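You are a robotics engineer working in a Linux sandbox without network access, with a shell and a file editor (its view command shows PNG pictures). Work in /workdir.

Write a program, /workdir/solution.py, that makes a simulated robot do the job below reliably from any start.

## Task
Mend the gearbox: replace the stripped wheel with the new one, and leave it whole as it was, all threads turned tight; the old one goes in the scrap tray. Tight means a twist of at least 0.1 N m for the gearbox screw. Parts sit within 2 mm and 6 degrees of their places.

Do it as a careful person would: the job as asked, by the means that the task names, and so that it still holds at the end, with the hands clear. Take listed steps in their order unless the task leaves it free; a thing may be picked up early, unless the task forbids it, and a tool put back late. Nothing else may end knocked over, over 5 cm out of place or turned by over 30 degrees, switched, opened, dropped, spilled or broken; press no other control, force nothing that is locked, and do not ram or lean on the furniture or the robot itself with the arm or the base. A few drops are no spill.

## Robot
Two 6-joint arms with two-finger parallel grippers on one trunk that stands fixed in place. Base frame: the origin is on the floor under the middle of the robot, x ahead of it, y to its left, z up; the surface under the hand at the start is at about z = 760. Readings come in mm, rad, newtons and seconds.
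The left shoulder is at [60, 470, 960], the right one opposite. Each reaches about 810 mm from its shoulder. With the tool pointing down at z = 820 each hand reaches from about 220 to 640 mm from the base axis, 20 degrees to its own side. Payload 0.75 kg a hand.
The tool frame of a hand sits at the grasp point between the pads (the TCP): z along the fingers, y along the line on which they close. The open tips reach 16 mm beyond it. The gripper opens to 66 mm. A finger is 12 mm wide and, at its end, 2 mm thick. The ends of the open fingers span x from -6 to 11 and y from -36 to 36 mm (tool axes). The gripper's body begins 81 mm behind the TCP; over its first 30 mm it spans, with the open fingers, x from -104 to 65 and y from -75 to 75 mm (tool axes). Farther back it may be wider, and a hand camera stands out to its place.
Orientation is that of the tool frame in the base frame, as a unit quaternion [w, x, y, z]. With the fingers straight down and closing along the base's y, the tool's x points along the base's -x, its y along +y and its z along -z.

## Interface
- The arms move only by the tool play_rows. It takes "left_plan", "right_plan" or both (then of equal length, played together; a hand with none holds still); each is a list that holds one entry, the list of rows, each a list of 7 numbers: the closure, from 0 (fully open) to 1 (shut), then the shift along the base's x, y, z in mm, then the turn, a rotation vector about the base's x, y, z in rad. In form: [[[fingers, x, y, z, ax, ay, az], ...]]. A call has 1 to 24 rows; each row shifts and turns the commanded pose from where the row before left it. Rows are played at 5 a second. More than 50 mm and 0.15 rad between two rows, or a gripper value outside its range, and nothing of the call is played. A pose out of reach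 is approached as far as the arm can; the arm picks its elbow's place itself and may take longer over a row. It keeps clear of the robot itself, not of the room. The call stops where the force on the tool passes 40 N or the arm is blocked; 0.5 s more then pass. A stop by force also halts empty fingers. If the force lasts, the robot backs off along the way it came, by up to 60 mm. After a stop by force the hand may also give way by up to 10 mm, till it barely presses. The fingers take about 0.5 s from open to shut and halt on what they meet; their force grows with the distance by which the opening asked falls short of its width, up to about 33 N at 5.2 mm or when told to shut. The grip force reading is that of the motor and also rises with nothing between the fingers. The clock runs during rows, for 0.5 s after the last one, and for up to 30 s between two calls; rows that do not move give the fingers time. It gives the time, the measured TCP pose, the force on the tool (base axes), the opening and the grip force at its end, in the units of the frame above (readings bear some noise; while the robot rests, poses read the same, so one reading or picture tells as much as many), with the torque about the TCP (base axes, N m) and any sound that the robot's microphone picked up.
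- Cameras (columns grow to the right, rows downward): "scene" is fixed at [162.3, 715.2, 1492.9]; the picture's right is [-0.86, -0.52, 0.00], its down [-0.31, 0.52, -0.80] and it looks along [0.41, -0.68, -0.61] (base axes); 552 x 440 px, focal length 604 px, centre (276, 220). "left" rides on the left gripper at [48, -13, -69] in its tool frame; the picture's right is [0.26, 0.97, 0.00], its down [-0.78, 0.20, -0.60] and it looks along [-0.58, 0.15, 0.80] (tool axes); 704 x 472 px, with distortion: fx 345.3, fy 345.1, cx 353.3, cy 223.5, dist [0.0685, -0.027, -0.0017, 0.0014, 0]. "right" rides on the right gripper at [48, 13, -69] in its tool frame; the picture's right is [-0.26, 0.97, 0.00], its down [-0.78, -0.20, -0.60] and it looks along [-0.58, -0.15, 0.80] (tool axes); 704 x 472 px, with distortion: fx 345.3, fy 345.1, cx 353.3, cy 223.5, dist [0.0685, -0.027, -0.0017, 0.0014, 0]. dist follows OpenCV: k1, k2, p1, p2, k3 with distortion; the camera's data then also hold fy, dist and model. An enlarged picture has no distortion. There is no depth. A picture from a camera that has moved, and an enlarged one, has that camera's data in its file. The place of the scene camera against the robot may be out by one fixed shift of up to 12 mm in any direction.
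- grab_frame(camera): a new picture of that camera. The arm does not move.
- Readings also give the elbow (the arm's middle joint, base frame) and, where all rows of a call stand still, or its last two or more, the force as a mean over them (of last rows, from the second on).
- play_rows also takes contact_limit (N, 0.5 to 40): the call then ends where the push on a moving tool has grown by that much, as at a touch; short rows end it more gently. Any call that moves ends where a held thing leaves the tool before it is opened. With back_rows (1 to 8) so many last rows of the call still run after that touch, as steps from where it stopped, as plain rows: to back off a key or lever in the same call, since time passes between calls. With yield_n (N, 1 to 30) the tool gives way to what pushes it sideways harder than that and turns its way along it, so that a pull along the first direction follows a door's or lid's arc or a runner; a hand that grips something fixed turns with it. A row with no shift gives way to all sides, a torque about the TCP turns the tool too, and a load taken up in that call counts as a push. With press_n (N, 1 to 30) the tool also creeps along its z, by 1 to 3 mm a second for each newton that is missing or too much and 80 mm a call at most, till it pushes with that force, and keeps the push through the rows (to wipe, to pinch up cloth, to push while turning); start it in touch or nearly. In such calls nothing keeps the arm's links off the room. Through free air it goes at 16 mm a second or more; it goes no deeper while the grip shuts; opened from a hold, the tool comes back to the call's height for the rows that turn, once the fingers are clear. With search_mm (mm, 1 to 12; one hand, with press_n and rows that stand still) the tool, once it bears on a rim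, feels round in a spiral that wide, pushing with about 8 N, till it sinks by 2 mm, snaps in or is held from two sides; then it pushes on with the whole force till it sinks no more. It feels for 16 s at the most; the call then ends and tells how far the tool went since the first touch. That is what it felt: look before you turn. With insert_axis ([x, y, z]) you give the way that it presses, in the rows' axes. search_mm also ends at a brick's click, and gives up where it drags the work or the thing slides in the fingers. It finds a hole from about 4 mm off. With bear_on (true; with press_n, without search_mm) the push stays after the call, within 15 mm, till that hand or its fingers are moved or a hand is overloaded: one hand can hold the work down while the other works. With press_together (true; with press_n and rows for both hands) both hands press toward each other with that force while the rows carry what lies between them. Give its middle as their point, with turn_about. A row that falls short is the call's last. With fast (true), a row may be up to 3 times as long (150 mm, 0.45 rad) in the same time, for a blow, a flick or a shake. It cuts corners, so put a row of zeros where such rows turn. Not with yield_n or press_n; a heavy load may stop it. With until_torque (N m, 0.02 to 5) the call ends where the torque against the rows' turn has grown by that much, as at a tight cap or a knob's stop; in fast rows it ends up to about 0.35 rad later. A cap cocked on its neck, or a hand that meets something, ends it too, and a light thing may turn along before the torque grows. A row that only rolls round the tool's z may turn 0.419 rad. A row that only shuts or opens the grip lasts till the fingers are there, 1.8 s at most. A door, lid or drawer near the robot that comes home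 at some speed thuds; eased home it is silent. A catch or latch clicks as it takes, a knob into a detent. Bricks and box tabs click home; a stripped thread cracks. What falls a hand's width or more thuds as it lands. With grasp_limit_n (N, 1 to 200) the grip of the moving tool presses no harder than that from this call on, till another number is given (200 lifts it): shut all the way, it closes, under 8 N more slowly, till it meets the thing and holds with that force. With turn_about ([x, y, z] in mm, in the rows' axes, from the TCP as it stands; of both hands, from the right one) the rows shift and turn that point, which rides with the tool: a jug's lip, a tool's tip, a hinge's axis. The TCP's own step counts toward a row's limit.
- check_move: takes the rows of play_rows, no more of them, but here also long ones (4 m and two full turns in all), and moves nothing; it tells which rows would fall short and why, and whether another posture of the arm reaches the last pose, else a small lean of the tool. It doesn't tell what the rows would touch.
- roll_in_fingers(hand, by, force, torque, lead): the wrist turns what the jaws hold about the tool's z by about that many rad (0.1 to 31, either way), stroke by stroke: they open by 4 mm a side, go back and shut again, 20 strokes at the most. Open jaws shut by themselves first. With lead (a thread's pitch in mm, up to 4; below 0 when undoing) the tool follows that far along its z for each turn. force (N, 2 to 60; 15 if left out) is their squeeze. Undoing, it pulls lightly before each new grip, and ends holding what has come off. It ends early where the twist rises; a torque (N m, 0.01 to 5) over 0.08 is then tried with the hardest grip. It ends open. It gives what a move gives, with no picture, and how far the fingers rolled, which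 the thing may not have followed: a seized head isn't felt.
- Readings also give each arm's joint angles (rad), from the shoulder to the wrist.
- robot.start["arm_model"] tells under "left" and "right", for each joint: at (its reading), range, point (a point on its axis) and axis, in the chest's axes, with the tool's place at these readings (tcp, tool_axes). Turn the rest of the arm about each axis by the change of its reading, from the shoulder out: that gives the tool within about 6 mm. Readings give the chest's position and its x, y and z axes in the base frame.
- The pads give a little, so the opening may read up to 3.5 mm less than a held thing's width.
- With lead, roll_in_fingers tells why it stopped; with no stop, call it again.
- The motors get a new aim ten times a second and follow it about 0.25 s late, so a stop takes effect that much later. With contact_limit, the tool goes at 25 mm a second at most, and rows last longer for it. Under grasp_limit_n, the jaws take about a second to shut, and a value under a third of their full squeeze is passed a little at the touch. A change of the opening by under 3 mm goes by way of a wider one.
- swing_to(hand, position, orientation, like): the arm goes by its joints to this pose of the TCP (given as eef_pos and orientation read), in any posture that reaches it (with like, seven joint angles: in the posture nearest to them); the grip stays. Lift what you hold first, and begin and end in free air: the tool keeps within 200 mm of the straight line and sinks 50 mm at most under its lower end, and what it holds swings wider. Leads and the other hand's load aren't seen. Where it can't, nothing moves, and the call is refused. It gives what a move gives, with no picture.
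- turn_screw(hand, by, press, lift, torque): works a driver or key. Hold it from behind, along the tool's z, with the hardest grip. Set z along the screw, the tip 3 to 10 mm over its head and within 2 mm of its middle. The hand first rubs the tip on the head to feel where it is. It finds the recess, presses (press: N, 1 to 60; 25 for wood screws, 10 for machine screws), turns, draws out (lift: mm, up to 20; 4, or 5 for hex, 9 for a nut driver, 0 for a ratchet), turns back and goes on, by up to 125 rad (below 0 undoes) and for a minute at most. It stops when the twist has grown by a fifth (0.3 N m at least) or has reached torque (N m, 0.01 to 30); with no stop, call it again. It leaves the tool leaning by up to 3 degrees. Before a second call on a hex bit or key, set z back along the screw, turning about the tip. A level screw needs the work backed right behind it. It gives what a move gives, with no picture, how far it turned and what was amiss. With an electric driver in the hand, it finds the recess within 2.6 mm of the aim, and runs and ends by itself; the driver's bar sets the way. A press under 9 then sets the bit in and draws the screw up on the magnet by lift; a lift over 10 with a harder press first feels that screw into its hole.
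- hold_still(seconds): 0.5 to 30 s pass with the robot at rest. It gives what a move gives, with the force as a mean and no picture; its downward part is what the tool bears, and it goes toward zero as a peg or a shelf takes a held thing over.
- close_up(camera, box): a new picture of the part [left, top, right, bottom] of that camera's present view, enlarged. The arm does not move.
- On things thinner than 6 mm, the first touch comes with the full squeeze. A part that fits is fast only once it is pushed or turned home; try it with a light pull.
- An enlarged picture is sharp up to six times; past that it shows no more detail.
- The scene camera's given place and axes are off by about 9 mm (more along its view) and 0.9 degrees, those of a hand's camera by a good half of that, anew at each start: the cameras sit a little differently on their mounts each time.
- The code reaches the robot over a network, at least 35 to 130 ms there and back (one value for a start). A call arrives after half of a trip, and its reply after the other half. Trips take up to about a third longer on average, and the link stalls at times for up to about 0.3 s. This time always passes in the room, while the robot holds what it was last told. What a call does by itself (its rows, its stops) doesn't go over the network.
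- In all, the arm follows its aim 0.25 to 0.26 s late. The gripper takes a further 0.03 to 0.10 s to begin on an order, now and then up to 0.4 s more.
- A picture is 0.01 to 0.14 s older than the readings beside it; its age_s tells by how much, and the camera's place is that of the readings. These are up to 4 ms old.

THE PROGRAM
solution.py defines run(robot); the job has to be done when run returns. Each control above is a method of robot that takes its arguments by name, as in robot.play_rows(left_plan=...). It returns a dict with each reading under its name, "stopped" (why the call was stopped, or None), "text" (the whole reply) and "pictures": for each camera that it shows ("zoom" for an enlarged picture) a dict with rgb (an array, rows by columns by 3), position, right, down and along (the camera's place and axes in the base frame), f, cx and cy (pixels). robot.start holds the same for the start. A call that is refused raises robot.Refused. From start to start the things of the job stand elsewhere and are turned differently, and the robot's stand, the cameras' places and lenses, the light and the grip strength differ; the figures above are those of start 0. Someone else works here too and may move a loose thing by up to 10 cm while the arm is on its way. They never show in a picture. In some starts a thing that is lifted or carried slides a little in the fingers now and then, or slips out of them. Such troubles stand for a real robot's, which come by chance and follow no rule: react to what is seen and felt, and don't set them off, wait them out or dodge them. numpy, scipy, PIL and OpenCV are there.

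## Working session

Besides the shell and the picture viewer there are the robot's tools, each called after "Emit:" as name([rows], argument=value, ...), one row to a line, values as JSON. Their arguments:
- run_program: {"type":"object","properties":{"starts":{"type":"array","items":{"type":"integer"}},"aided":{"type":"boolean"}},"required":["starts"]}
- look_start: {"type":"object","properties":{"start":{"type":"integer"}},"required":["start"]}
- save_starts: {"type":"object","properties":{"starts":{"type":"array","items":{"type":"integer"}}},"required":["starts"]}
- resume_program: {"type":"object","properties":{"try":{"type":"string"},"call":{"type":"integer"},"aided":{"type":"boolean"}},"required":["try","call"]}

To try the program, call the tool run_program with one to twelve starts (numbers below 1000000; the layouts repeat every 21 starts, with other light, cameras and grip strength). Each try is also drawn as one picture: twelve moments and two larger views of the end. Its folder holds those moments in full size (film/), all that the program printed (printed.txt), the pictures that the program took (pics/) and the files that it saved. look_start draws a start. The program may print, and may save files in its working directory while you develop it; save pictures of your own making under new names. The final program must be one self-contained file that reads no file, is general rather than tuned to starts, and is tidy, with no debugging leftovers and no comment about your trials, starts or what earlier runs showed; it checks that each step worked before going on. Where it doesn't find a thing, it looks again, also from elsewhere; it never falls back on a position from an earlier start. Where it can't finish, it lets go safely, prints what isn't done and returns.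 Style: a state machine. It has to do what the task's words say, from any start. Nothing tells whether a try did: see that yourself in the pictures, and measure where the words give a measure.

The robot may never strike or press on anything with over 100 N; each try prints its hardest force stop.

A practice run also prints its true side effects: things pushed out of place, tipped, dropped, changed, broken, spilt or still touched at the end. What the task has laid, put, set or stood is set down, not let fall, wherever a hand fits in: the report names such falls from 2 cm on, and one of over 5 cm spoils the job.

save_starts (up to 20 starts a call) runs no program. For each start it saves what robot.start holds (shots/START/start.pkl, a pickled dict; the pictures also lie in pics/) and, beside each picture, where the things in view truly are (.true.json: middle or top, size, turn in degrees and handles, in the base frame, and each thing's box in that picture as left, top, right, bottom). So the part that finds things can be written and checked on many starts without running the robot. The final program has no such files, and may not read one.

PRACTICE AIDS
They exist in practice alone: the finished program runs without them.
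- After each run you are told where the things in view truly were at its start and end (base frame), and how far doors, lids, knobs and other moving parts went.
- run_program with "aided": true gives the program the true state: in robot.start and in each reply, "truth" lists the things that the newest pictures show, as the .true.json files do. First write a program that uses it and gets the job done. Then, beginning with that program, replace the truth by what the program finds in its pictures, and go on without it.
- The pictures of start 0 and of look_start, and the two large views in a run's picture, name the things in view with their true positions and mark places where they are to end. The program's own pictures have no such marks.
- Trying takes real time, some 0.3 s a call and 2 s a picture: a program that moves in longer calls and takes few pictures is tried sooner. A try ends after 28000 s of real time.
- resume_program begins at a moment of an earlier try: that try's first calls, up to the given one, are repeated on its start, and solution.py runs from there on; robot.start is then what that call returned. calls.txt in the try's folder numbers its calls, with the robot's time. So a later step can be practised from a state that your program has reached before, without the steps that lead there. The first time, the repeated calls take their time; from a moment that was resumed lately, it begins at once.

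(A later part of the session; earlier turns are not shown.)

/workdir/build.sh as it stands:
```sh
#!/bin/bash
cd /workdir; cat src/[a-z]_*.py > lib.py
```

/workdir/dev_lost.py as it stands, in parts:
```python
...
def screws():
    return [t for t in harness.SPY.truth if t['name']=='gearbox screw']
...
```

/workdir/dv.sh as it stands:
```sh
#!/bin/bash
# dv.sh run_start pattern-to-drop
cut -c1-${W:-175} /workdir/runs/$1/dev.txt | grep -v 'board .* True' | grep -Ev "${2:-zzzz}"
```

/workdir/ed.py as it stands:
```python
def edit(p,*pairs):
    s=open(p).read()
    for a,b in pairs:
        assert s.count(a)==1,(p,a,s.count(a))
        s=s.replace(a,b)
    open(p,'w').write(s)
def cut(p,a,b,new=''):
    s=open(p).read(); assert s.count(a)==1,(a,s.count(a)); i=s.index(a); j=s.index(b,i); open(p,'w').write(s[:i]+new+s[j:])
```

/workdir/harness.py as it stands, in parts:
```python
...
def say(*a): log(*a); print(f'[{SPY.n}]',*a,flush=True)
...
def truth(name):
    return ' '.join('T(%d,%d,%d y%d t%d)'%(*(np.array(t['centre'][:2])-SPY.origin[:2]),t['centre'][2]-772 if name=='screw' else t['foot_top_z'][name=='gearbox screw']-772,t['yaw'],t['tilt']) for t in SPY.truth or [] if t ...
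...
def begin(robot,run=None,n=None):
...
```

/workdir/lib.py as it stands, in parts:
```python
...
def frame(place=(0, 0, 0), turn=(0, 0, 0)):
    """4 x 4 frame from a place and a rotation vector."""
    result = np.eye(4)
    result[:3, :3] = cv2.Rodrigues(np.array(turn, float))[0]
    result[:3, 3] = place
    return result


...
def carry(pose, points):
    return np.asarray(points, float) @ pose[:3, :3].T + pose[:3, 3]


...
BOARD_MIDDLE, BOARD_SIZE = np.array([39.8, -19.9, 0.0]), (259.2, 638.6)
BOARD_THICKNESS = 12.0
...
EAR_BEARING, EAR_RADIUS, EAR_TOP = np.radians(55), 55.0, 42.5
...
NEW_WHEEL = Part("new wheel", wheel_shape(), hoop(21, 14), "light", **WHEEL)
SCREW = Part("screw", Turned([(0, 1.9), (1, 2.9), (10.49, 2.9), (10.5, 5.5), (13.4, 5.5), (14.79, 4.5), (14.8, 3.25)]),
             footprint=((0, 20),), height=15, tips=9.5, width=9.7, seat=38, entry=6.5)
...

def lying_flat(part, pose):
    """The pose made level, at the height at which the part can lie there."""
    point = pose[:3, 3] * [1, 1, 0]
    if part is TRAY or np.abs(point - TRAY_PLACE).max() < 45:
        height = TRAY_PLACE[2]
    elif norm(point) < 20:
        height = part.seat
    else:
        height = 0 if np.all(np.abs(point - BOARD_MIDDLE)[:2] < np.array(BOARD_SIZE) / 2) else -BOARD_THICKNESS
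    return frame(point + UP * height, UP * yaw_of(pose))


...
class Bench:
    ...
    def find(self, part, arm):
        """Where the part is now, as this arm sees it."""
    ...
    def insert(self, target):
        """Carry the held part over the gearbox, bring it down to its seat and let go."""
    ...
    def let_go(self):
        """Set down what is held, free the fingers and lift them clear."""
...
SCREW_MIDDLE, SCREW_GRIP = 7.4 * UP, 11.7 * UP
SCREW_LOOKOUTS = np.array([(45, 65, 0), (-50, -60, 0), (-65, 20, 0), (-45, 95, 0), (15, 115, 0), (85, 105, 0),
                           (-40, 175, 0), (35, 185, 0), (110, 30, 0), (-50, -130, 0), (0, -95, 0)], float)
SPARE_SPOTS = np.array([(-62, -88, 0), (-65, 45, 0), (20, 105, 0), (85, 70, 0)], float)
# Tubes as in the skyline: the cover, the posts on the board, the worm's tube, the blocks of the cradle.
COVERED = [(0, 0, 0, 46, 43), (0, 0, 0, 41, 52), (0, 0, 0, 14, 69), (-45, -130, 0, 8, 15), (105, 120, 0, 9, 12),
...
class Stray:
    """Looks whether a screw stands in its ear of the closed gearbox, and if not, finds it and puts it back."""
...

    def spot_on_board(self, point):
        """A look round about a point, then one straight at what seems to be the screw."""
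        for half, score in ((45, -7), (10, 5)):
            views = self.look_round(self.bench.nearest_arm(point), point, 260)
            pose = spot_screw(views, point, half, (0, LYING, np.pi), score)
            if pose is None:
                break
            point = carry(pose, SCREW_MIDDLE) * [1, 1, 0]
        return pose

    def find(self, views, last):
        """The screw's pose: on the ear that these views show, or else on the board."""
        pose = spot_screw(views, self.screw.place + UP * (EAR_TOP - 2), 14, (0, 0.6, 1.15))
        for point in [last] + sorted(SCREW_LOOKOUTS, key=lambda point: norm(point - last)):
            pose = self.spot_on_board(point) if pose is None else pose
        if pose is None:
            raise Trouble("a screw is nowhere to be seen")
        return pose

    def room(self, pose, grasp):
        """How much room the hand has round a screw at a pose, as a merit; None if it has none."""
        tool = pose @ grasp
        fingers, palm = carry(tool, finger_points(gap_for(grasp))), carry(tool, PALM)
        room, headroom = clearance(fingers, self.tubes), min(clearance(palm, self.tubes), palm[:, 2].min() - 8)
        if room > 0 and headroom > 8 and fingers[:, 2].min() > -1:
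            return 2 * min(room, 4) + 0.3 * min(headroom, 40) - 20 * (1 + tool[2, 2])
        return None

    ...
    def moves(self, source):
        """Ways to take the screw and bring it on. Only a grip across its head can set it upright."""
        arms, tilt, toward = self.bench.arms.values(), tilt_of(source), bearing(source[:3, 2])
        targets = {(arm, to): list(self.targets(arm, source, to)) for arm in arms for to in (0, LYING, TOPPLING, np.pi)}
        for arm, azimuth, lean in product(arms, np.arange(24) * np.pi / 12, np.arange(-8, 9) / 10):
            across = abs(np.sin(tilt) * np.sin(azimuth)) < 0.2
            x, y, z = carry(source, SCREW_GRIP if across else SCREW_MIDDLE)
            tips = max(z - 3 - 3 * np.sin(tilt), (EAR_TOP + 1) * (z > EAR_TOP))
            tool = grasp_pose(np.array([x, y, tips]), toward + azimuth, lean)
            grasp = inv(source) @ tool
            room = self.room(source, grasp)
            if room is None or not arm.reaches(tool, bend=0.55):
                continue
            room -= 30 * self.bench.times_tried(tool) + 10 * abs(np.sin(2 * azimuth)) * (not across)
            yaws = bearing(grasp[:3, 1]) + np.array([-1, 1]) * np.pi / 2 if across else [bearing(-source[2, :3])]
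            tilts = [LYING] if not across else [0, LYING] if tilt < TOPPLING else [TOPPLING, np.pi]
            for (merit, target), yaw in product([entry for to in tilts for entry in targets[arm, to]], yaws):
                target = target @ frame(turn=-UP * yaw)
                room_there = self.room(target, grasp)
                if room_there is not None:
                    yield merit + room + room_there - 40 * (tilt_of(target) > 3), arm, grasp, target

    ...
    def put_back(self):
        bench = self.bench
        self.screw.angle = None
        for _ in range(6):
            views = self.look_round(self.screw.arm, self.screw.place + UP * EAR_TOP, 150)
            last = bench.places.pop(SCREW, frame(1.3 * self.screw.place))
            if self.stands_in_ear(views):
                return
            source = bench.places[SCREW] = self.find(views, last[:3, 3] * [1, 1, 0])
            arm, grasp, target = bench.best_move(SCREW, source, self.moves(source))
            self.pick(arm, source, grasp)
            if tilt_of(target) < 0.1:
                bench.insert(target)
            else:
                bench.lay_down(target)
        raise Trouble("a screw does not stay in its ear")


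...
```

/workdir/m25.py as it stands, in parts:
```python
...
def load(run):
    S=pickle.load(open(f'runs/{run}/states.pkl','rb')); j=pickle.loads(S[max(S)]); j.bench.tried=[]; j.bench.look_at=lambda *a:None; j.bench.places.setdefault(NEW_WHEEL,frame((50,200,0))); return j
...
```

Emit:
run_program(starts=[180,181,185,194,196], aided=true)

```text
start 180: the program ran to its end; ended at 1561 s after 1047 calls; force stops 0; side effects: none; picture: runs/057_start180/film.png
truly, at the start (base frame, mm): wheel middle [322.0, 283.0, 786.0], turned 146.0 degrees; gearbox cover middle [355.0, 90.0, 824.0], turned -125.0 degrees; gearbox screw middle [387.0, 135.0, 812.0], turned -90.0 degrees; gearbox screw middle [324.0, 45.0, 812.0], turned -90.0 degrees; scrap top [450.0, -180.0, 776.0], turned -90.0 degrees; yellow stubby screwdriver middle [325.0, -161.0, 820.0], turned 96.0 degrees; spare wiper motor middle [373.0, 31.0, 802.0], turned -90.0 degrees; scrap tray middle [450.0, -180.0, 785.0], turned -90.0 degrees; gearbox kit board middle [395.0, 70.0, 784.0], turned -90.0 degrees; red motor switch middle [588.0, -160.0, 878.0], turned to 12.0 degrees (shut -12.0, open 12.0); black switch box middle [588.0, -160.0, 865.0], turned -90.0 degrees; red battery lead middle [643.0, 0.0, 880.0]; red supply lead middle [600.0, -300.0, 861.0]; black battery lead middle [701.0, -177.0, 895.0]; loose-ended white wire middle [704.0, -224.0, 880.0]; lead battery middle [743.0, -31.0, 908.0], turned -85.0 degrees
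truly, at the end (base frame, mm): gearbox cover middle [353.0, 90.0, 824.0], turned -124.0 degrees; gearbox screw middle [384.0, 136.0, 812.0], turned -83.0 degrees; gearbox screw middle [323.0, 45.0, 812.0], turned 89.0 degrees; stripped wheel middle [449.0, -183.0, 790.0], turned -62.0 degrees; scrap top [451.0, -181.0, 776.0], turned -90.0 degrees; yellow stubby screwdriver middle [325.0, -162.0, 820.0], turned 96.0 degrees; scrap tray middle [451.0, -181.0, 785.0], turned -90.0 degrees; red supply lead middle [600.0, -300.0, 861.0]; black test lead middle [619.0, -393.0, 871.0]; red motor switch middle [588.0, -160.0, 878.0], turned to 12.0 degrees (shut -12.0, open 12.0); black switch box middle [588.0, -160.0, 865.0], turned -90.0 degrees; black crocodile clip middle [667.0, -345.0, 886.0], turned -90.0 degrees; gearbox kit board middle [396.0, 69.0, 784.0], turned -90.0 degrees; white sensor cable middle [661.0, -447.0, 872.0]; yellow pointer middle [687.0, -290.0, 901.0], turned to 97.0 degrees (shut 0.0, open 140.0); spare wiper motor middle [373.0, 31.0, 802.0], turned -89.0 degrees
truly, parts that move: red motor switch turns from -12 (shut) to 12 (open) degrees: 12 at the start, 12 to 12 on the way, 12 at the end; yellow pointer turns from 0 (shut) to 140 (open) degrees: 97 at the start, 97 to 97 on the way, 97 at the end
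0@0 1@33 2@223 [243] DROP T(32,44,46 y94 t0) T(-31,-46,46 y-105 t0) T(0,-2,34 y-125 t0)
[243] take off the cover: the cover has left the fingers
2@244 [320] DROP T(29,47,46 y93 t0) T(-33,-44,46 y-108 t0) T(-2,2,34 y-125 t0)
[320] take off the cover: the cover has left the fingers
2@321 [396] DROP T(27,50,47 y50 t78) T(-32,-44,46 y122 t0) T(-1,1,34 y-124 t0)
[396] take off the cover: the cover has left the fingers
2@397 3@567 4@588 5@618 6@651 7@674 8@702 9@1044 [1047] The gearbox is mended.
[1047] LAST T(28,47,40 y-83 t0) T(-33,-44,40 y89 t0) T(-3,1,34 y-124 t0)
[1047] END t 1561 cpu 105

start 181: the program ran to its end; ended at 1585 s after 1058 calls; force stops 0; side effects: none; picture: runs/057_start181/film.png
truly, at the start (base frame, mm): wheel middle [365.0, 226.0, 786.0], turned 18.0 degrees; gearbox cover middle [405.0, 40.0, 824.0], turned -125.0 degrees; gearbox screw middle [437.0, 85.0, 812.0], turned -90.0 degrees; gearbox screw middle [374.0, -5.0, 812.0], turned -90.0 degrees; scrap top [500.0, -230.0, 776.0], turned -90.0 degrees; yellow stubby screwdriver middle [375.0, -211.0, 820.0], turned 96.0 degrees; spare wiper motor middle [423.0, -19.0, 802.0], turned -90.0 degrees; gearbox kit board middle [445.0, 20.0, 784.0], turned -90.0 degrees; scrap tray middle [500.0, -230.0, 785.0], turned -90.0 degrees; gearbox leaflet middle [690.0, 334.0, 893.0], turned -90.0 degrees; red motor switch middle [638.0, -210.0, 878.0], turned to 12.0 degrees (shut -12.0, open 12.0); black switch box middle [638.0, -210.0, 865.0], turned -90.0 degrees
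truly, at the end (base frame, mm): gearbox cover middle [405.0, 42.0, 824.0], turned -126.0 degrees; gearbox screw middle [437.0, 88.0, 812.0], turned -6.0 degrees; gearbox screw middle [374.0, -2.0, 812.0], turned 51.0 degrees; stripped wheel middle [500.0, -231.0, 790.0], turned -67.0 degrees; scrap top [500.0, -230.0, 776.0], turned -90.0 degrees; yellow stubby screwdriver middle [375.0, -211.0, 820.0], turned 96.0 degrees; scrap tray middle [500.0, -230.0, 785.0], turned -90.0 degrees; red supply lead middle [650.0, -350.0, 861.0]; red motor switch middle [638.0, -210.0, 878.0], turned to 12.0 degrees (shut -12.0, open 12.0); black switch box middle [638.0, -210.0, 865.0], turned -90.0 degrees; black test lead middle [669.0, -443.0, 871.0]; spare wiper motor middle [423.0, -16.0, 802.0], turned -90.0 degrees; gearbox leaflet middle [690.0, 334.0, 893.0], turned -90.0 degrees; black crocodile clip middle [717.0, -395.0, 886.0], turned -90.0 degrees
truly, parts that move: red motor switch turns from -12 (shut) to 12 (open) degrees: 12 at the start, 12 to 12 on the way, 12 at the end; yellow pointer turns from 0 (shut) to 140 (open) degrees: 97 at the start, 97 to 97 on the way, 97 at the end
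0@0 1@33 2@204 [225] DROP T(32,46,46 y-122 t0) T(-31,-44,46 y5 t0) T(1,1,34 y-125 t0)
[225] take off the cover: the cover has left the fingers
2@226 [307] DROP T(15,66,4 y-22 t75) T(-28,-39,52 y-22 t61) T(2,3,31 y-126 t5)
[307] take off the cover: the cover has left the fingers
2@308 [329] DROP T(15,66,4 y-22 t75) T(-7,-70,4 y-12 t75) T(2,2,31 y-126 t5)
[329] take off the cover: the cover has left the fingers
2@330 3@359 4@380 [393] put the stripped wheel in the scrap tray: the right hand does not get down to its place
4@394 5@424 6@459 7@488 8@517 9@1055 [1058] The gearbox is mended.
[1058] LAST T(32,48,40 y-6 t0) T(-31,-42,40 y51 t0) T(0,2,34 y-126 t0)
[1058] END t 1585 cpu 167

start 185: the program ran to its end; ended at 839 s after 505 calls; force stops 0; side effects: none; picture: runs/057_start185/film.png
truly, at the start (base frame, mm): wheel middle [371.0, 264.0, 786.0], turned 135.0 degrees; gearbox cover middle [355.0, 90.0, 824.0], turned -125.0 degrees; gearbox screw middle [387.0, 135.0, 812.0], turned -90.0 degrees; gearbox screw middle [324.0, 45.0, 812.0], turned -90.0 degrees; scrap top [450.0, -180.0, 776.0], turned -90.0 degrees; yellow stubby screwdriver middle [325.0, -161.0, 820.0], turned 96.0 degrees; spare wiper motor middle [373.0, 31.0, 802.0], turned -90.0 degrees; gearbox kit board middle [395.0, 70.0, 784.0], turned -90.0 degrees; scrap tray middle [450.0, -180.0, 785.0], turned -90.0 degrees; red motor switch middle [588.0, -161.0, 878.0], turned to 12.0 degrees (shut -12.0, open 12.0); black switch box middle [588.0, -160.0, 865.0], turned -90.0 degrees; red battery lead middle [643.0, 0.0, 880.0]; red crocodile clip middle [709.0, -28.0, 963.0], turned -85.0 degrees; red supply lead middle [600.0, -300.0, 861.0]
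truly, at the end (base frame, mm): wheel middle [371.0, 264.0, 786.0], turned 135.0 degrees; gearbox cover middle [355.0, 89.0, 824.0], turned -125.0 degrees; gearbox screw middle [256.0, 29.0, 764.0], turned 83.0 degrees; scrap top [450.0, -180.0, 776.0], turned -90.0 degrees; yellow stubby screwdriver middle [325.0, -162.0, 820.0], turned 96.0 degrees; gearbox kit board middle [395.0, 70.0, 784.0], turned -90.0 degrees; spare wiper motor middle [374.0, 30.0, 802.0], turned -90.0 degrees; gearbox leaflet middle [677.0, 375.0, 893.0], turned -86.0 degrees; scrap tray middle [450.0, -180.0, 785.0], turned -90.0 degrees; red supply lead middle [600.0, -300.0, 861.0]; black test lead middle [619.0, -394.0, 871.0]; red motor switch middle [588.0, -161.0, 878.0], turned to 12.0 degrees (shut -12.0, open 12.0); black switch box middle [588.0, -160.0, 865.0], turned -90.0 degrees; black crocodile clip middle [667.0, -345.0, 886.0], turned -90.0 degrees; white sensor cable middle [661.0, -447.0, 872.0]; yellow pointer middle [687.0, -290.0, 901.0], turned to 97.0 degrees (shut 0.0, open 140.0)
truly, parts that move: red motor switch turns from -12 (shut) to 12 (open) degrees: 12 at the start, 12 to 12 on the way, 12 at the end; yellow pointer turns from 0 (shut) to 140 (open) degrees: 97 at the start, 97 to 97 on the way, 97 at the end
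0@0 1@33 [158] OUT T(32,44,40 y-90 t0) T(-99,-61,-8 y83 t75)
[331] a screw is nowhere to be seen
[504] a screw is nowhere to be seen
[505] END t 839 cpu 342

start 194: the program ran to its end; ended at 618 s after 408 calls; force stops 0; side effects: none; picture: runs/057_start194/film.png
truly, at the start (base frame, mm): wheel middle [568.0, 354.0, 783.0], turned -16.0 degrees; gearbox cover middle [455.0, 40.0, 824.0], turned -125.0 degrees; gearbox screw middle [424.0, -5.0, 812.0], turned -90.0 degrees; scrap top [550.0, -230.0, 776.0], turned -90.0 degrees; yellow stubby screwdriver middle [425.0, -211.0, 820.0], turned 96.0 degrees; spare wiper motor middle [473.0, -19.0, 802.0], turned -90.0 degrees; gearbox kit board middle [495.0, 20.0, 784.0], turned -90.0 degrees; scrap tray middle [550.0, -230.0, 785.0], turned -90.0 degrees; red motor switch middle [688.0, -210.0, 878.0], turned to 12.0 degrees (shut -12.0, open 12.0); black switch box middle [688.0, -210.0, 865.0], turned -90.0 degrees; red battery lead middle [743.0, -50.0, 880.0]; gearbox leaflet middle [753.0, 316.0, 893.0], turned -93.0 degrees
truly, at the end (base frame, mm): wheel middle [568.0, 354.0, 783.0], turned -16.0 degrees; gearbox cover middle [454.0, 40.0, 824.0], turned -125.0 degrees; gearbox screw middle [485.0, 85.0, 818.0], turned 46.0 degrees; scrap top [550.0, -230.0, 776.0], turned -90.0 degrees; gearbox kit board middle [495.0, 20.0, 784.0], turned -90.0 degrees; spare wiper motor middle [472.0, -19.0, 802.0], turned -89.0 degrees; yellow stubby screwdriver middle [425.0, -212.0, 820.0], turned 96.0 degrees; red battery lead middle [743.0, -50.0, 880.0]; gearbox leaflet middle [753.0, 316.0, 893.0], turned -93.0 degrees; scrap tray middle [550.0, -230.0, 785.0], turned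 -90.0 degrees; red motor switch middle [688.0, -210.0, 878.0], turned to 12.0 degrees (shut -12.0, open 12.0); black switch box middle [688.0, -210.0, 865.0], turned -90.0 degrees; red crocodile clip middle [809.0, -78.0, 963.0], turned -85.0 degrees; lead battery middle [843.0, -81.0, 908.0], turned -85.0 degrees; red supply lead middle [700.0, -350.0, 861.0]
truly, parts that move: red motor switch turns from -12 (shut) to 12 (open) degrees: 12 at the start, 12 to 12 on the way, 12 at the end
0@0 1@32 [153] OUT T(67,101,4 y-57 t74) T(-31,-45,40 y-89 t0)
[298] BACK T(31,45,46 y-74 t0) T(-31,-45,40 y-90 t0)
[317] OUT T(47,116,4 y-157 t74) T(-32,-45,40 y-90 t0)
[408] BACK T(30,45,46 y46 t0) T(-32,-45,40 y-89 t0)
[408] END t 617 cpu 153

start 196: the program ran to its end; ended at 577 s after 390 calls; force stops 0; side effects: none; picture: runs/057_start196/film.png
truly, at the start (base frame, mm): wheel middle [456.0, 226.0, 786.0], turned -26.0 degrees; gearbox cover middle [405.0, 40.0, 824.0], turned -125.0 degrees; gearbox screw middle [437.0, 85.0, 812.0], turned -90.0 degrees; gearbox screw middle [374.0, -5.0, 812.0], turned -90.0 degrees; scrap top [500.0, -230.0, 776.0], turned -90.0 degrees; yellow stubby screwdriver middle [375.0, -211.0, 820.0], turned 96.0 degrees; gearbox kit board middle [445.0, 20.0, 784.0], turned -90.0 degrees; spare wiper motor middle [423.0, -19.0, 802.0], turned -90.0 degrees; scrap tray middle [500.0, -230.0, 785.0], turned -90.0 degrees; red motor switch middle [638.0, -210.0, 878.0], turned to 12.0 degrees (shut -12.0, open 12.0); black switch box middle [638.0, -210.0, 865.0], turned -90.0 degrees; gearbox leaflet middle [730.0, 313.0, 893.0], turned -88.0 degrees; red battery lead middle [693.0, -50.0, 880.0]; red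 supply lead middle [650.0, -350.0, 861.0]; red crocodile clip middle [759.0, -78.0, 963.0], turned -85.0 degrees
truly, at the end (base frame, mm): wheel middle [456.0, 226.0, 786.0], turned -26.0 degrees; gearbox cover middle [403.0, 41.0, 824.0], turned -124.0 degrees; gearbox screw middle [433.0, 87.0, 818.0], turned 134.0 degrees; gearbox screw middle [372.0, -4.0, 812.0], turned -89.0 degrees; scrap top [500.0, -230.0, 776.0], turned -90.0 degrees; gearbox kit board middle [445.0, 20.0, 784.0], turned -90.0 degrees; spare wiper motor middle [422.0, -17.0, 802.0], turned -89.0 degrees; yellow stubby screwdriver middle [375.0, -212.0, 820.0], turned 96.0 degrees; red battery lead middle [693.0, -50.0, 880.0]; scrap tray middle [500.0, -230.0, 785.0], turned -90.0 degrees; gearbox leaflet middle [730.0, 313.0, 893.0], turned -88.0 degrees; red supply lead middle [650.0, -350.0, 861.0]; red motor switch middle [638.0, -210.0, 878.0], turned to 12.0 degrees (shut -12.0, open 12.0); black switch box middle [638.0, -210.0, 865.0], turned -90.0 degrees; red crocodile clip middle [759.0, -78.0, 963.0], turned -85.0 degrees; black test lead middle [669.0, -443.0, 871.0]
truly, parts that move: red motor switch turns from -12 (shut) to 12 (open) degrees: 12 at the start, 12 to 12 on the way, 12 at the end; yellow pointer turns from 0 (shut) to 140 (open) degrees: 97 at the start, 97 to 97 on the way, 97 at the end
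0@0 1@33 [154] OUT T(45,89,4 y178 t74) T(-33,-44,40 y-89 t0)
[274] BACK T(29,47,46 y105 t0) T(-33,-44,40 y-89 t0)
[293] OUT T(25,44,46 y122 t59) T(-33,-44,40 y-89 t0)
[390] BACK T(28,47,46 y134 t0) T(-33,-44,40 y-89 t0)
[390] END t 577 cpu 118
```

```bash
cd /workdir && cp solution_048.py solution.py && rm -rf src_057 && cp -r src src_057 && cp lib.py solution_057.py && grep -n "BOARD_MIDDLE\b.*=\|BOARD_SIZE.*=" src/*.py | head -3; python3 - <<'E'
from ed import *
edit('src/f_job.py',
('''def lying_flat(part, pose):
''','''def ground(points):
    """The height of the board, or of the table beside it, under these points."""
    return -BOARD_THICKNESS * np.any(np.abs(points - BOARD_MIDDLE)[..., :2] >= np.array(BOARD_SIZE) / 2, axis=-1)


def lying_flat(part, pose):
'''),
("height = 0 if np.all(np.abs(point - BOARD_MIDDLE)[:2] < np.array(BOARD_SIZE) / 2) else -BOARD_THICKNESS","height = ground(point)"))
edit('src/g_strays.py',
("""SCREW_LOOKOUTS = np.array([(45, 65, 0), (-50, -60, 0), (-65, 20, 0), (-45, 95, 0), (15, 115, 0), (85, 105, 0),
                           (-40, 175, 0), (35, 185, 0), (110, 30, 0), (-50, -130, 0), (0, -95, 0)], float)
""","""SCREW_LOOKOUTS = np.array([(45, 65, 0), (-50, -60, 0), (-65, 20, 0), (-45, 95, 0), (15, 115, 0), (85, 105, 0),
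                           (-40, 175, 0), (35, 185, 0), (110, 30, 0), (-50, -130, 0), (0, -95, 0),
                           (-115, -40, 0), (-115, -105, 0)], float)
"""),
('''        for half, score in ((45, -7), (10, 5)):
''','''        for half, score in ((45, -7), (10, 5)):
            point = np.r_[point[:2], ground(point)]
'''),
("point = carry(pose, SCREW_MIDDLE) * [1, 1, 0]","point = carry(pose, SCREW_MIDDLE)"),
("def spot_on_board(self","def spot_fallen(self"),("self.spot_on_board(","self.spot_fallen("),
("or else on the board.","or else wherever it has fallen."),
("fingers[:, 2].min() > -1:","np.all(fingers[:, 2] > ground(fingers) - 1):"),
("tips = max(z - 3 - 3 * np.sin(tilt), (EAR_TOP + 1) * (z > EAR_TOP))","tips = max(z - 3 - 3 * np.sin(tilt), EAR_TOP + 1 if z > EAR_TOP else ground(source[:3, 3]))"),
("self.find(views, last[:3, 3] * [1, 1, 0])","self.find(views, last[:3, 3])"))
import pickle
print(sorted(pickle.load(open('runs/057_start185/states.pkl','rb')))[30:60])
E
./build.sh; awk 'length>120' lib.py; grep -n "def clearance" -A10 src/*.py; grep -n "^SKYLINE" -A4 src/*.py;  grep -n "def finger_points" -A6 src/*.py
```

```text
src/c_models.py:5:BOARD_MIDDLE, BOARD_SIZE = np.array([39.8, -19.9, 0.0]), (259.2, 638.6)
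src/d_arm.py:377:        beyond = (np.abs(local[..., :2]) - np.array(BOARD_SIZE) / 2).max(axis=2)
src/d_arm.py:378:        tray = np.abs(local + BOARD_MIDDLE - TRAY_PLACE)[..., :2].max(axis=2) < 60
[48, 49, 56, 57, 63, 64, 71, 72, 78, 79, 85, 86, 93, 94, 100, 101, 108, 109, 115, 117, 118, 120, 121, 123, 124, 132, 133, 139, 141, 142]
src/c_models.py:64:def clearance(points, tubes=SKYLINE):
src/c_models.py-65-    """How far these points stay off the tubes."""
src/c_models.py-66-    distance = norm(points[:, None, :2] - tubes[:, :2], axis=2)
src/c_models.py-67-    aside = np.maximum(np.where(tubes[:, 2] > 0, tubes[:, 2] - distance, -np.inf), distance - tubes[:, 3])
src/c_models.py-68-    return np.maximum(aside, points[:, 2:] - tubes[:, 4]).min()
src/c_models.py-69-
src/c_models.py-70-
src/c_models.py-71-def housing_shape():
src/c_models.py-72-    """The open gearbox, in a frame under its shaft whose x axis points at a screw."""
src/c_models.py-73-    shape = Shape().circle(40 * UP, 45.75, (0, 0), 64).circle(40 * UP, 41.8, (0, 0), 48)
src/c_models.py-74-    shape.circle(52.2 * UP, 3.4, (0, 0), 12).circle(50 * UP, 5.05, (0, 0), 16)
src/c_models.py:13:SKYLINE = np.array([(0, 0, 41.8, 46, 40), (0, 0, 0, 12, 42), (0, 0, 0, 5, 52), (*SCREWDRIVER, 0, 24, 98),
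src/c_models.py-14-                    *[(side * 31.5, side * 45, 0, 9, 40) for side in (-1, 1)],
src/c_models.py-15-                    *[(52, y, 0, 26, 58) for y in (-70, -105, -140)], (2195, 0, 0, 2000, 120)])
src/c_models.py-16-# Points on the gripper's body and on its camera, in the tool frame.
src/c_models.py-17-PALM = np.vstack([box(np.linspace(-104, 65, 9), np.linspace(-75, 75, 9), (-81,)), box((35, 65), (-30, 30), (-55,))])
src/c_models.py:59:def finger_points(gap):
src/c_models.py-60-    return np.vstack([box((-1 - 0.36 * back, 9 + 0.19 * back), np.array([-1, 1]) * y, (TIP_Z - back,))
src/c_models.py-61-                      for back in range(0, 66, 5) for y in (gap / 2, gap / 2 + 1.6 + 0.47 * back)])
src/c_models.py-62-
src/c_models.py-63-
src/c_models.py-64-def clearance(points, tubes=SKYLINE):
src/c_models.py-65-    """How far these points stay off the tubes."""
```

```bash
cd /workdir && python3 -c "
import pickle
print(sorted(pickle.load(open('runs/057_start185/states.pkl','rb')))[60:70])"; sed -n '156,162p' runs/057_start185/calls.txt | cut -c1-80
cat > dev_res.py <<'E'
import sys,os; sys.path.insert(0,'/workdir')
import harness, numpy as np
from lib import *
from harness import say, truth
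from builtins import print
@harness.guarded
def run(robot):
    job=harness.begin(robot,'057_start185',159); b=job.bench; s=job.screws[1]; harness.MAX_LOOKS=45
    b.places[SCREW]=frame((-100,-60,0))
    for _ in range(2):
        try: Stray(b,s).put_back(); say('BACK',truth('screw')); break
        except Trouble as t: say(t); b.let_go()
E
cp dev_res.py solution.py
```

```text
[144, 145, 147, 148, 159, 161, 162, 163, 165, 166]
156 238.4 s hold_still
157 239.3 s play_rows
158 239.4 s grab_frame
159 240.4 s play_rows
160 241.1 s swing_to
161 243.7 s play_rows
162 243.7 s grab_frame
```

Emit:
resume_program(try="057_start185", call=159, aided=true)

```text
start 185: the program ran to its end; ended at 398 s after 95 calls; force stops 0; side effects: none; picture: runs/058_start185/film.png
truly, at the start (base frame, mm): wheel middle [371.0, 264.0, 786.0], turned 135.0 degrees; gearbox cover middle [355.0, 90.0, 824.0], turned -125.0 degrees; gearbox screw middle [387.0, 135.0, 812.0], turned -90.0 degrees; gearbox screw middle [324.0, 45.0, 812.0], turned -90.0 degrees; scrap top [450.0, -180.0, 776.0], turned -90.0 degrees; yellow stubby screwdriver middle [325.0, -161.0, 820.0], turned 96.0 degrees; spare wiper motor middle [373.0, 31.0, 802.0], turned -90.0 degrees; gearbox kit board middle [395.0, 70.0, 784.0], turned -90.0 degrees; scrap tray middle [450.0, -180.0, 785.0], turned -90.0 degrees; red motor switch middle [588.0, -161.0, 878.0], turned to 12.0 degrees (shut -12.0, open 12.0); black switch box middle [588.0, -160.0, 865.0], turned -90.0 degrees; red battery lead middle [643.0, 0.0, 880.0]; red crocodile clip middle [709.0, -28.0, 963.0], turned -85.0 degrees; red supply lead middle [600.0, -300.0, 861.0]
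truly, at the end (base frame, mm): wheel middle [371.0, 264.0, 786.0], turned 135.0 degrees; gearbox cover middle [355.0, 89.0, 824.0], turned -125.0 degrees; gearbox screw middle [256.0, 29.0, 764.0], turned 83.0 degrees; scrap top [450.0, -180.0, 776.0], turned -90.0 degrees; spare wiper motor middle [374.0, 30.0, 802.0], turned -90.0 degrees; gearbox kit board middle [395.0, 70.0, 784.0], turned -90.0 degrees; yellow stubby screwdriver middle [325.0, -162.0, 820.0], turned 96.0 degrees; scrap tray middle [450.0, -180.0, 785.0], turned -90.0 degrees; red supply lead middle [600.0, -300.0, 861.0]; black test lead middle [619.0, -394.0, 871.0]; red motor switch middle [588.0, -161.0, 878.0], turned to 12.0 degrees (shut -12.0, open 12.0); black switch box middle [588.0, -160.0, 865.0], turned -90.0 degrees; black crocodile clip middle [667.0, -345.0, 886.0], turned -90.0 degrees; white sensor cable middle [661.0, -447.0, 872.0]; yellow pointer middle [687.0, -290.0, 901.0], turned to 97.0 degrees (shut 0.0, open 140.0); red battery lead middle [643.0, 0.0, 880.0]
truly, parts that move: red motor switch turns from -12 (shut) to 12 (open) degrees: 12 at the start, 12 to 12 on the way, 12 at the end; yellow pointer turns from 0 (shut) to 140 (open) degrees: 97 at the start, 97 to 97 on the way, 97 at the end
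[209] the left hand does not get down to its place
[253] the fingers missed the screw
[254] END t 398 cpu 57
```

```bash
cd /workdir && cp solution_048.py solution.py; W=200 ./dv.sh 058_start185 'board|fingers l' | cut -c1-220 | head -30
```

```text
[171 249]   in ear False (-31.3,-46.5,0.0) moved (-1.0,-0.1,0.0) n153 s0.80 dev0.5 votes 0.20 top 46.8 T(32,44,40 y-90 t0) T(-99,-61,-8 y83 t75)
[171 249]   screw? (-31.3,-46.5,40.5) False (-36.5,-43.9,46.5) t31 dir -121 n147 s0.40 dev0.6 score -27 T(32,44,40 y-90 t0) T(-99,-61,-8 y83 t75) 7s
[183 266]   screw? (-100.0,-60.0,-12.0) True (-99.4,-61.1,-7.8) t79 dir 171 n322 s0.76 dev1.0 score 37 T(32,44,40 y-90 t0) T(-99,-61,-8 y83 t75) 12s
[195 287]   screw? (-99.4,-61.1,-12.0) True (-102.9,-60.8,-4.9) t170 dir 32 n262 s0.63 dev1.2 score 10 T(32,44,40 y-90 t0) T(-99,-61,-8 y83 t75) 3s
[195 287]   move screw left lean 29 roll -1.8 -> lean 37 roll -2.7 (26.6,105.0,12.0 y-116.9 t117.5) 6s
[198 303] play_rows: left hand out of reach, approached as far as the arm can: row 8 (row 8: the arm would meet the robot's body; short by 10.0 mm and 0.105 rad)
[200 308] play_rows: left hand out of reach, approached as far as the arm can: row 10 (row 10: the arm would meet the robot's body; short by 3.0 mm and 0.035 rad)
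[209 331]    down x12 miss (13.1,-4.8,-5.5) lead (-3.7,3.3,-5.4,-1.8,-6.0,2.0) F [-2.1, 4.3, 2.0] bend 1.99
[209 331] the left hand does not get down to its place
[223 343]   in ear False (-30.9,-46.4,0.0) moved (0.4,0.1,0.0) n168 s0.88 dev0.6 votes 0.20 top 46.8 T(32,44,40 y-90 t0) T(-99,-61,-8 y83 t75)
[223 343]   screw? (-30.9,-46.4,40.5) False (-28.4,-48.3,45.0) t63 dir -31 n183 s0.43 dev0.4 score -29 T(32,44,40 y-90 t0) T(-99,-61,-8 y83 t75) 7s
[235 360]   screw? (-104.0,-61.5,-12.0) True (-99.1,-60.9,-8.2) t77 dir 169 n332 s0.78 dev1.1 score 81 T(32,44,40 y-90 t0) T(-99,-61,-8 y83 t75) 11s
[247 382]   screw? (-99.1,-60.9,-12.0) True (-99.0,-60.7,-8.6) t77 dir 169 n325 s0.77 dev1.2 score 79 T(32,44,40 y-90 t0) T(-99,-61,-8 y83 t75) 3s
[247 382]   move screw left lean 23 roll -1.6 -> lean 54 roll 2.2 (-30.9,-46.4,38.0 y2.7 t0.0) 2s
[250 394]    down x1 miss (0.3,0.1,0.9) lead (-0.5,1.0,-8.8,-1.2,2.5,0.8) F [0.2, -0.2, 3.8] bend 1.75
[252 396] play_rows: left hand out of reach, approached as far as the arm can: row 2 (row 2: the arm would meet the robot's body; short by 5.0 mm and 0.017 rad)
[252 396]   grip screw miss (4.1,4.2,-11.4) F [-2.2, 5.1, 13.6] gap 17.4
[253 396]   gripped gap 0.0
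[253 396] the fingers missed the screw
[254 398] END t 398 cpu 57
```

```bash
cd /workdir && ./build.sh && cp lib.py solution.py && cp lib.py solution_059.py && python3 - <<'E'
import ast,re,builtins,symtable
src=open('solution.py').read(); tree=ast.parse(src)
import solution
names=[n.name for n in ast.walk(tree) if isinstance(n,(ast.FunctionDef,ast.ClassDef))]+[k for k in vars(solution) if k.isupper()]
print('used once:',[n for n in set(names) if len(re.findall(r'\b'+n+r'\b',src))<2])
def walk(t):
    for s in t.get_symbols():
        if s.is_global() and s.is_referenced() and not hasattr(solution,s.get_name()) and not hasattr(builtins,s.get_name()): print('undefined',s.get_name())
    for c in t.get_children(): walk(c)
walk(symtable.symtable(src,'s','exec'))
from solution import *
for p in ((50,200,3),(50,330,0),(-120,0,0),(95,-270,0),(0,0,20)): print(lying_flat(NEW_WHEEL,frame(p))[:3,3])
E
grep -n "open(\|pickle\|truth\|imwrite\|TODO" solution.py | grep -v "open_gearbox"; sed -n 1,24p solution.py
```

```text
used once: ['wheel_on', 'cover_off', 'locate', 'ring_on', 'undo_screws', 'scrap_wheel', 'cover_on', 'ring_off', 'do_up_screws']
undefined side
undefined y
undefined x
[ 50. 200.   0.]
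[ 50. 330. -12.]
[-120.    0.  -12.]
[  95. -270.    4.]
[ 0.  0. 14.]
"""Mend the gearbox: swap its stripped wheel for the new one, and screw the cover down again.

The hands' cameras match a model of the kit's board, which tells each arm where it truly is. The
screws are turned between the fingertips and stay hanging in the cover. Every part is looked for
before it is taken, and looked at again once it is in its place. Lengths are in mm, angles in rad.
"""
from collections import Counter
from copy import copy
from dataclasses import dataclass
from enum import Enum
from itertools import product

import cv2
import numpy as np
from scipy.ndimage import gaussian_filter1d
from scipy.spatial.transform import Rotation

inv = np.linalg.inv
norm = np.linalg.norm
UP = np.array([0.0, 0.0, 1.0])


# ---------------------------------------------------------------- rigid frames
```

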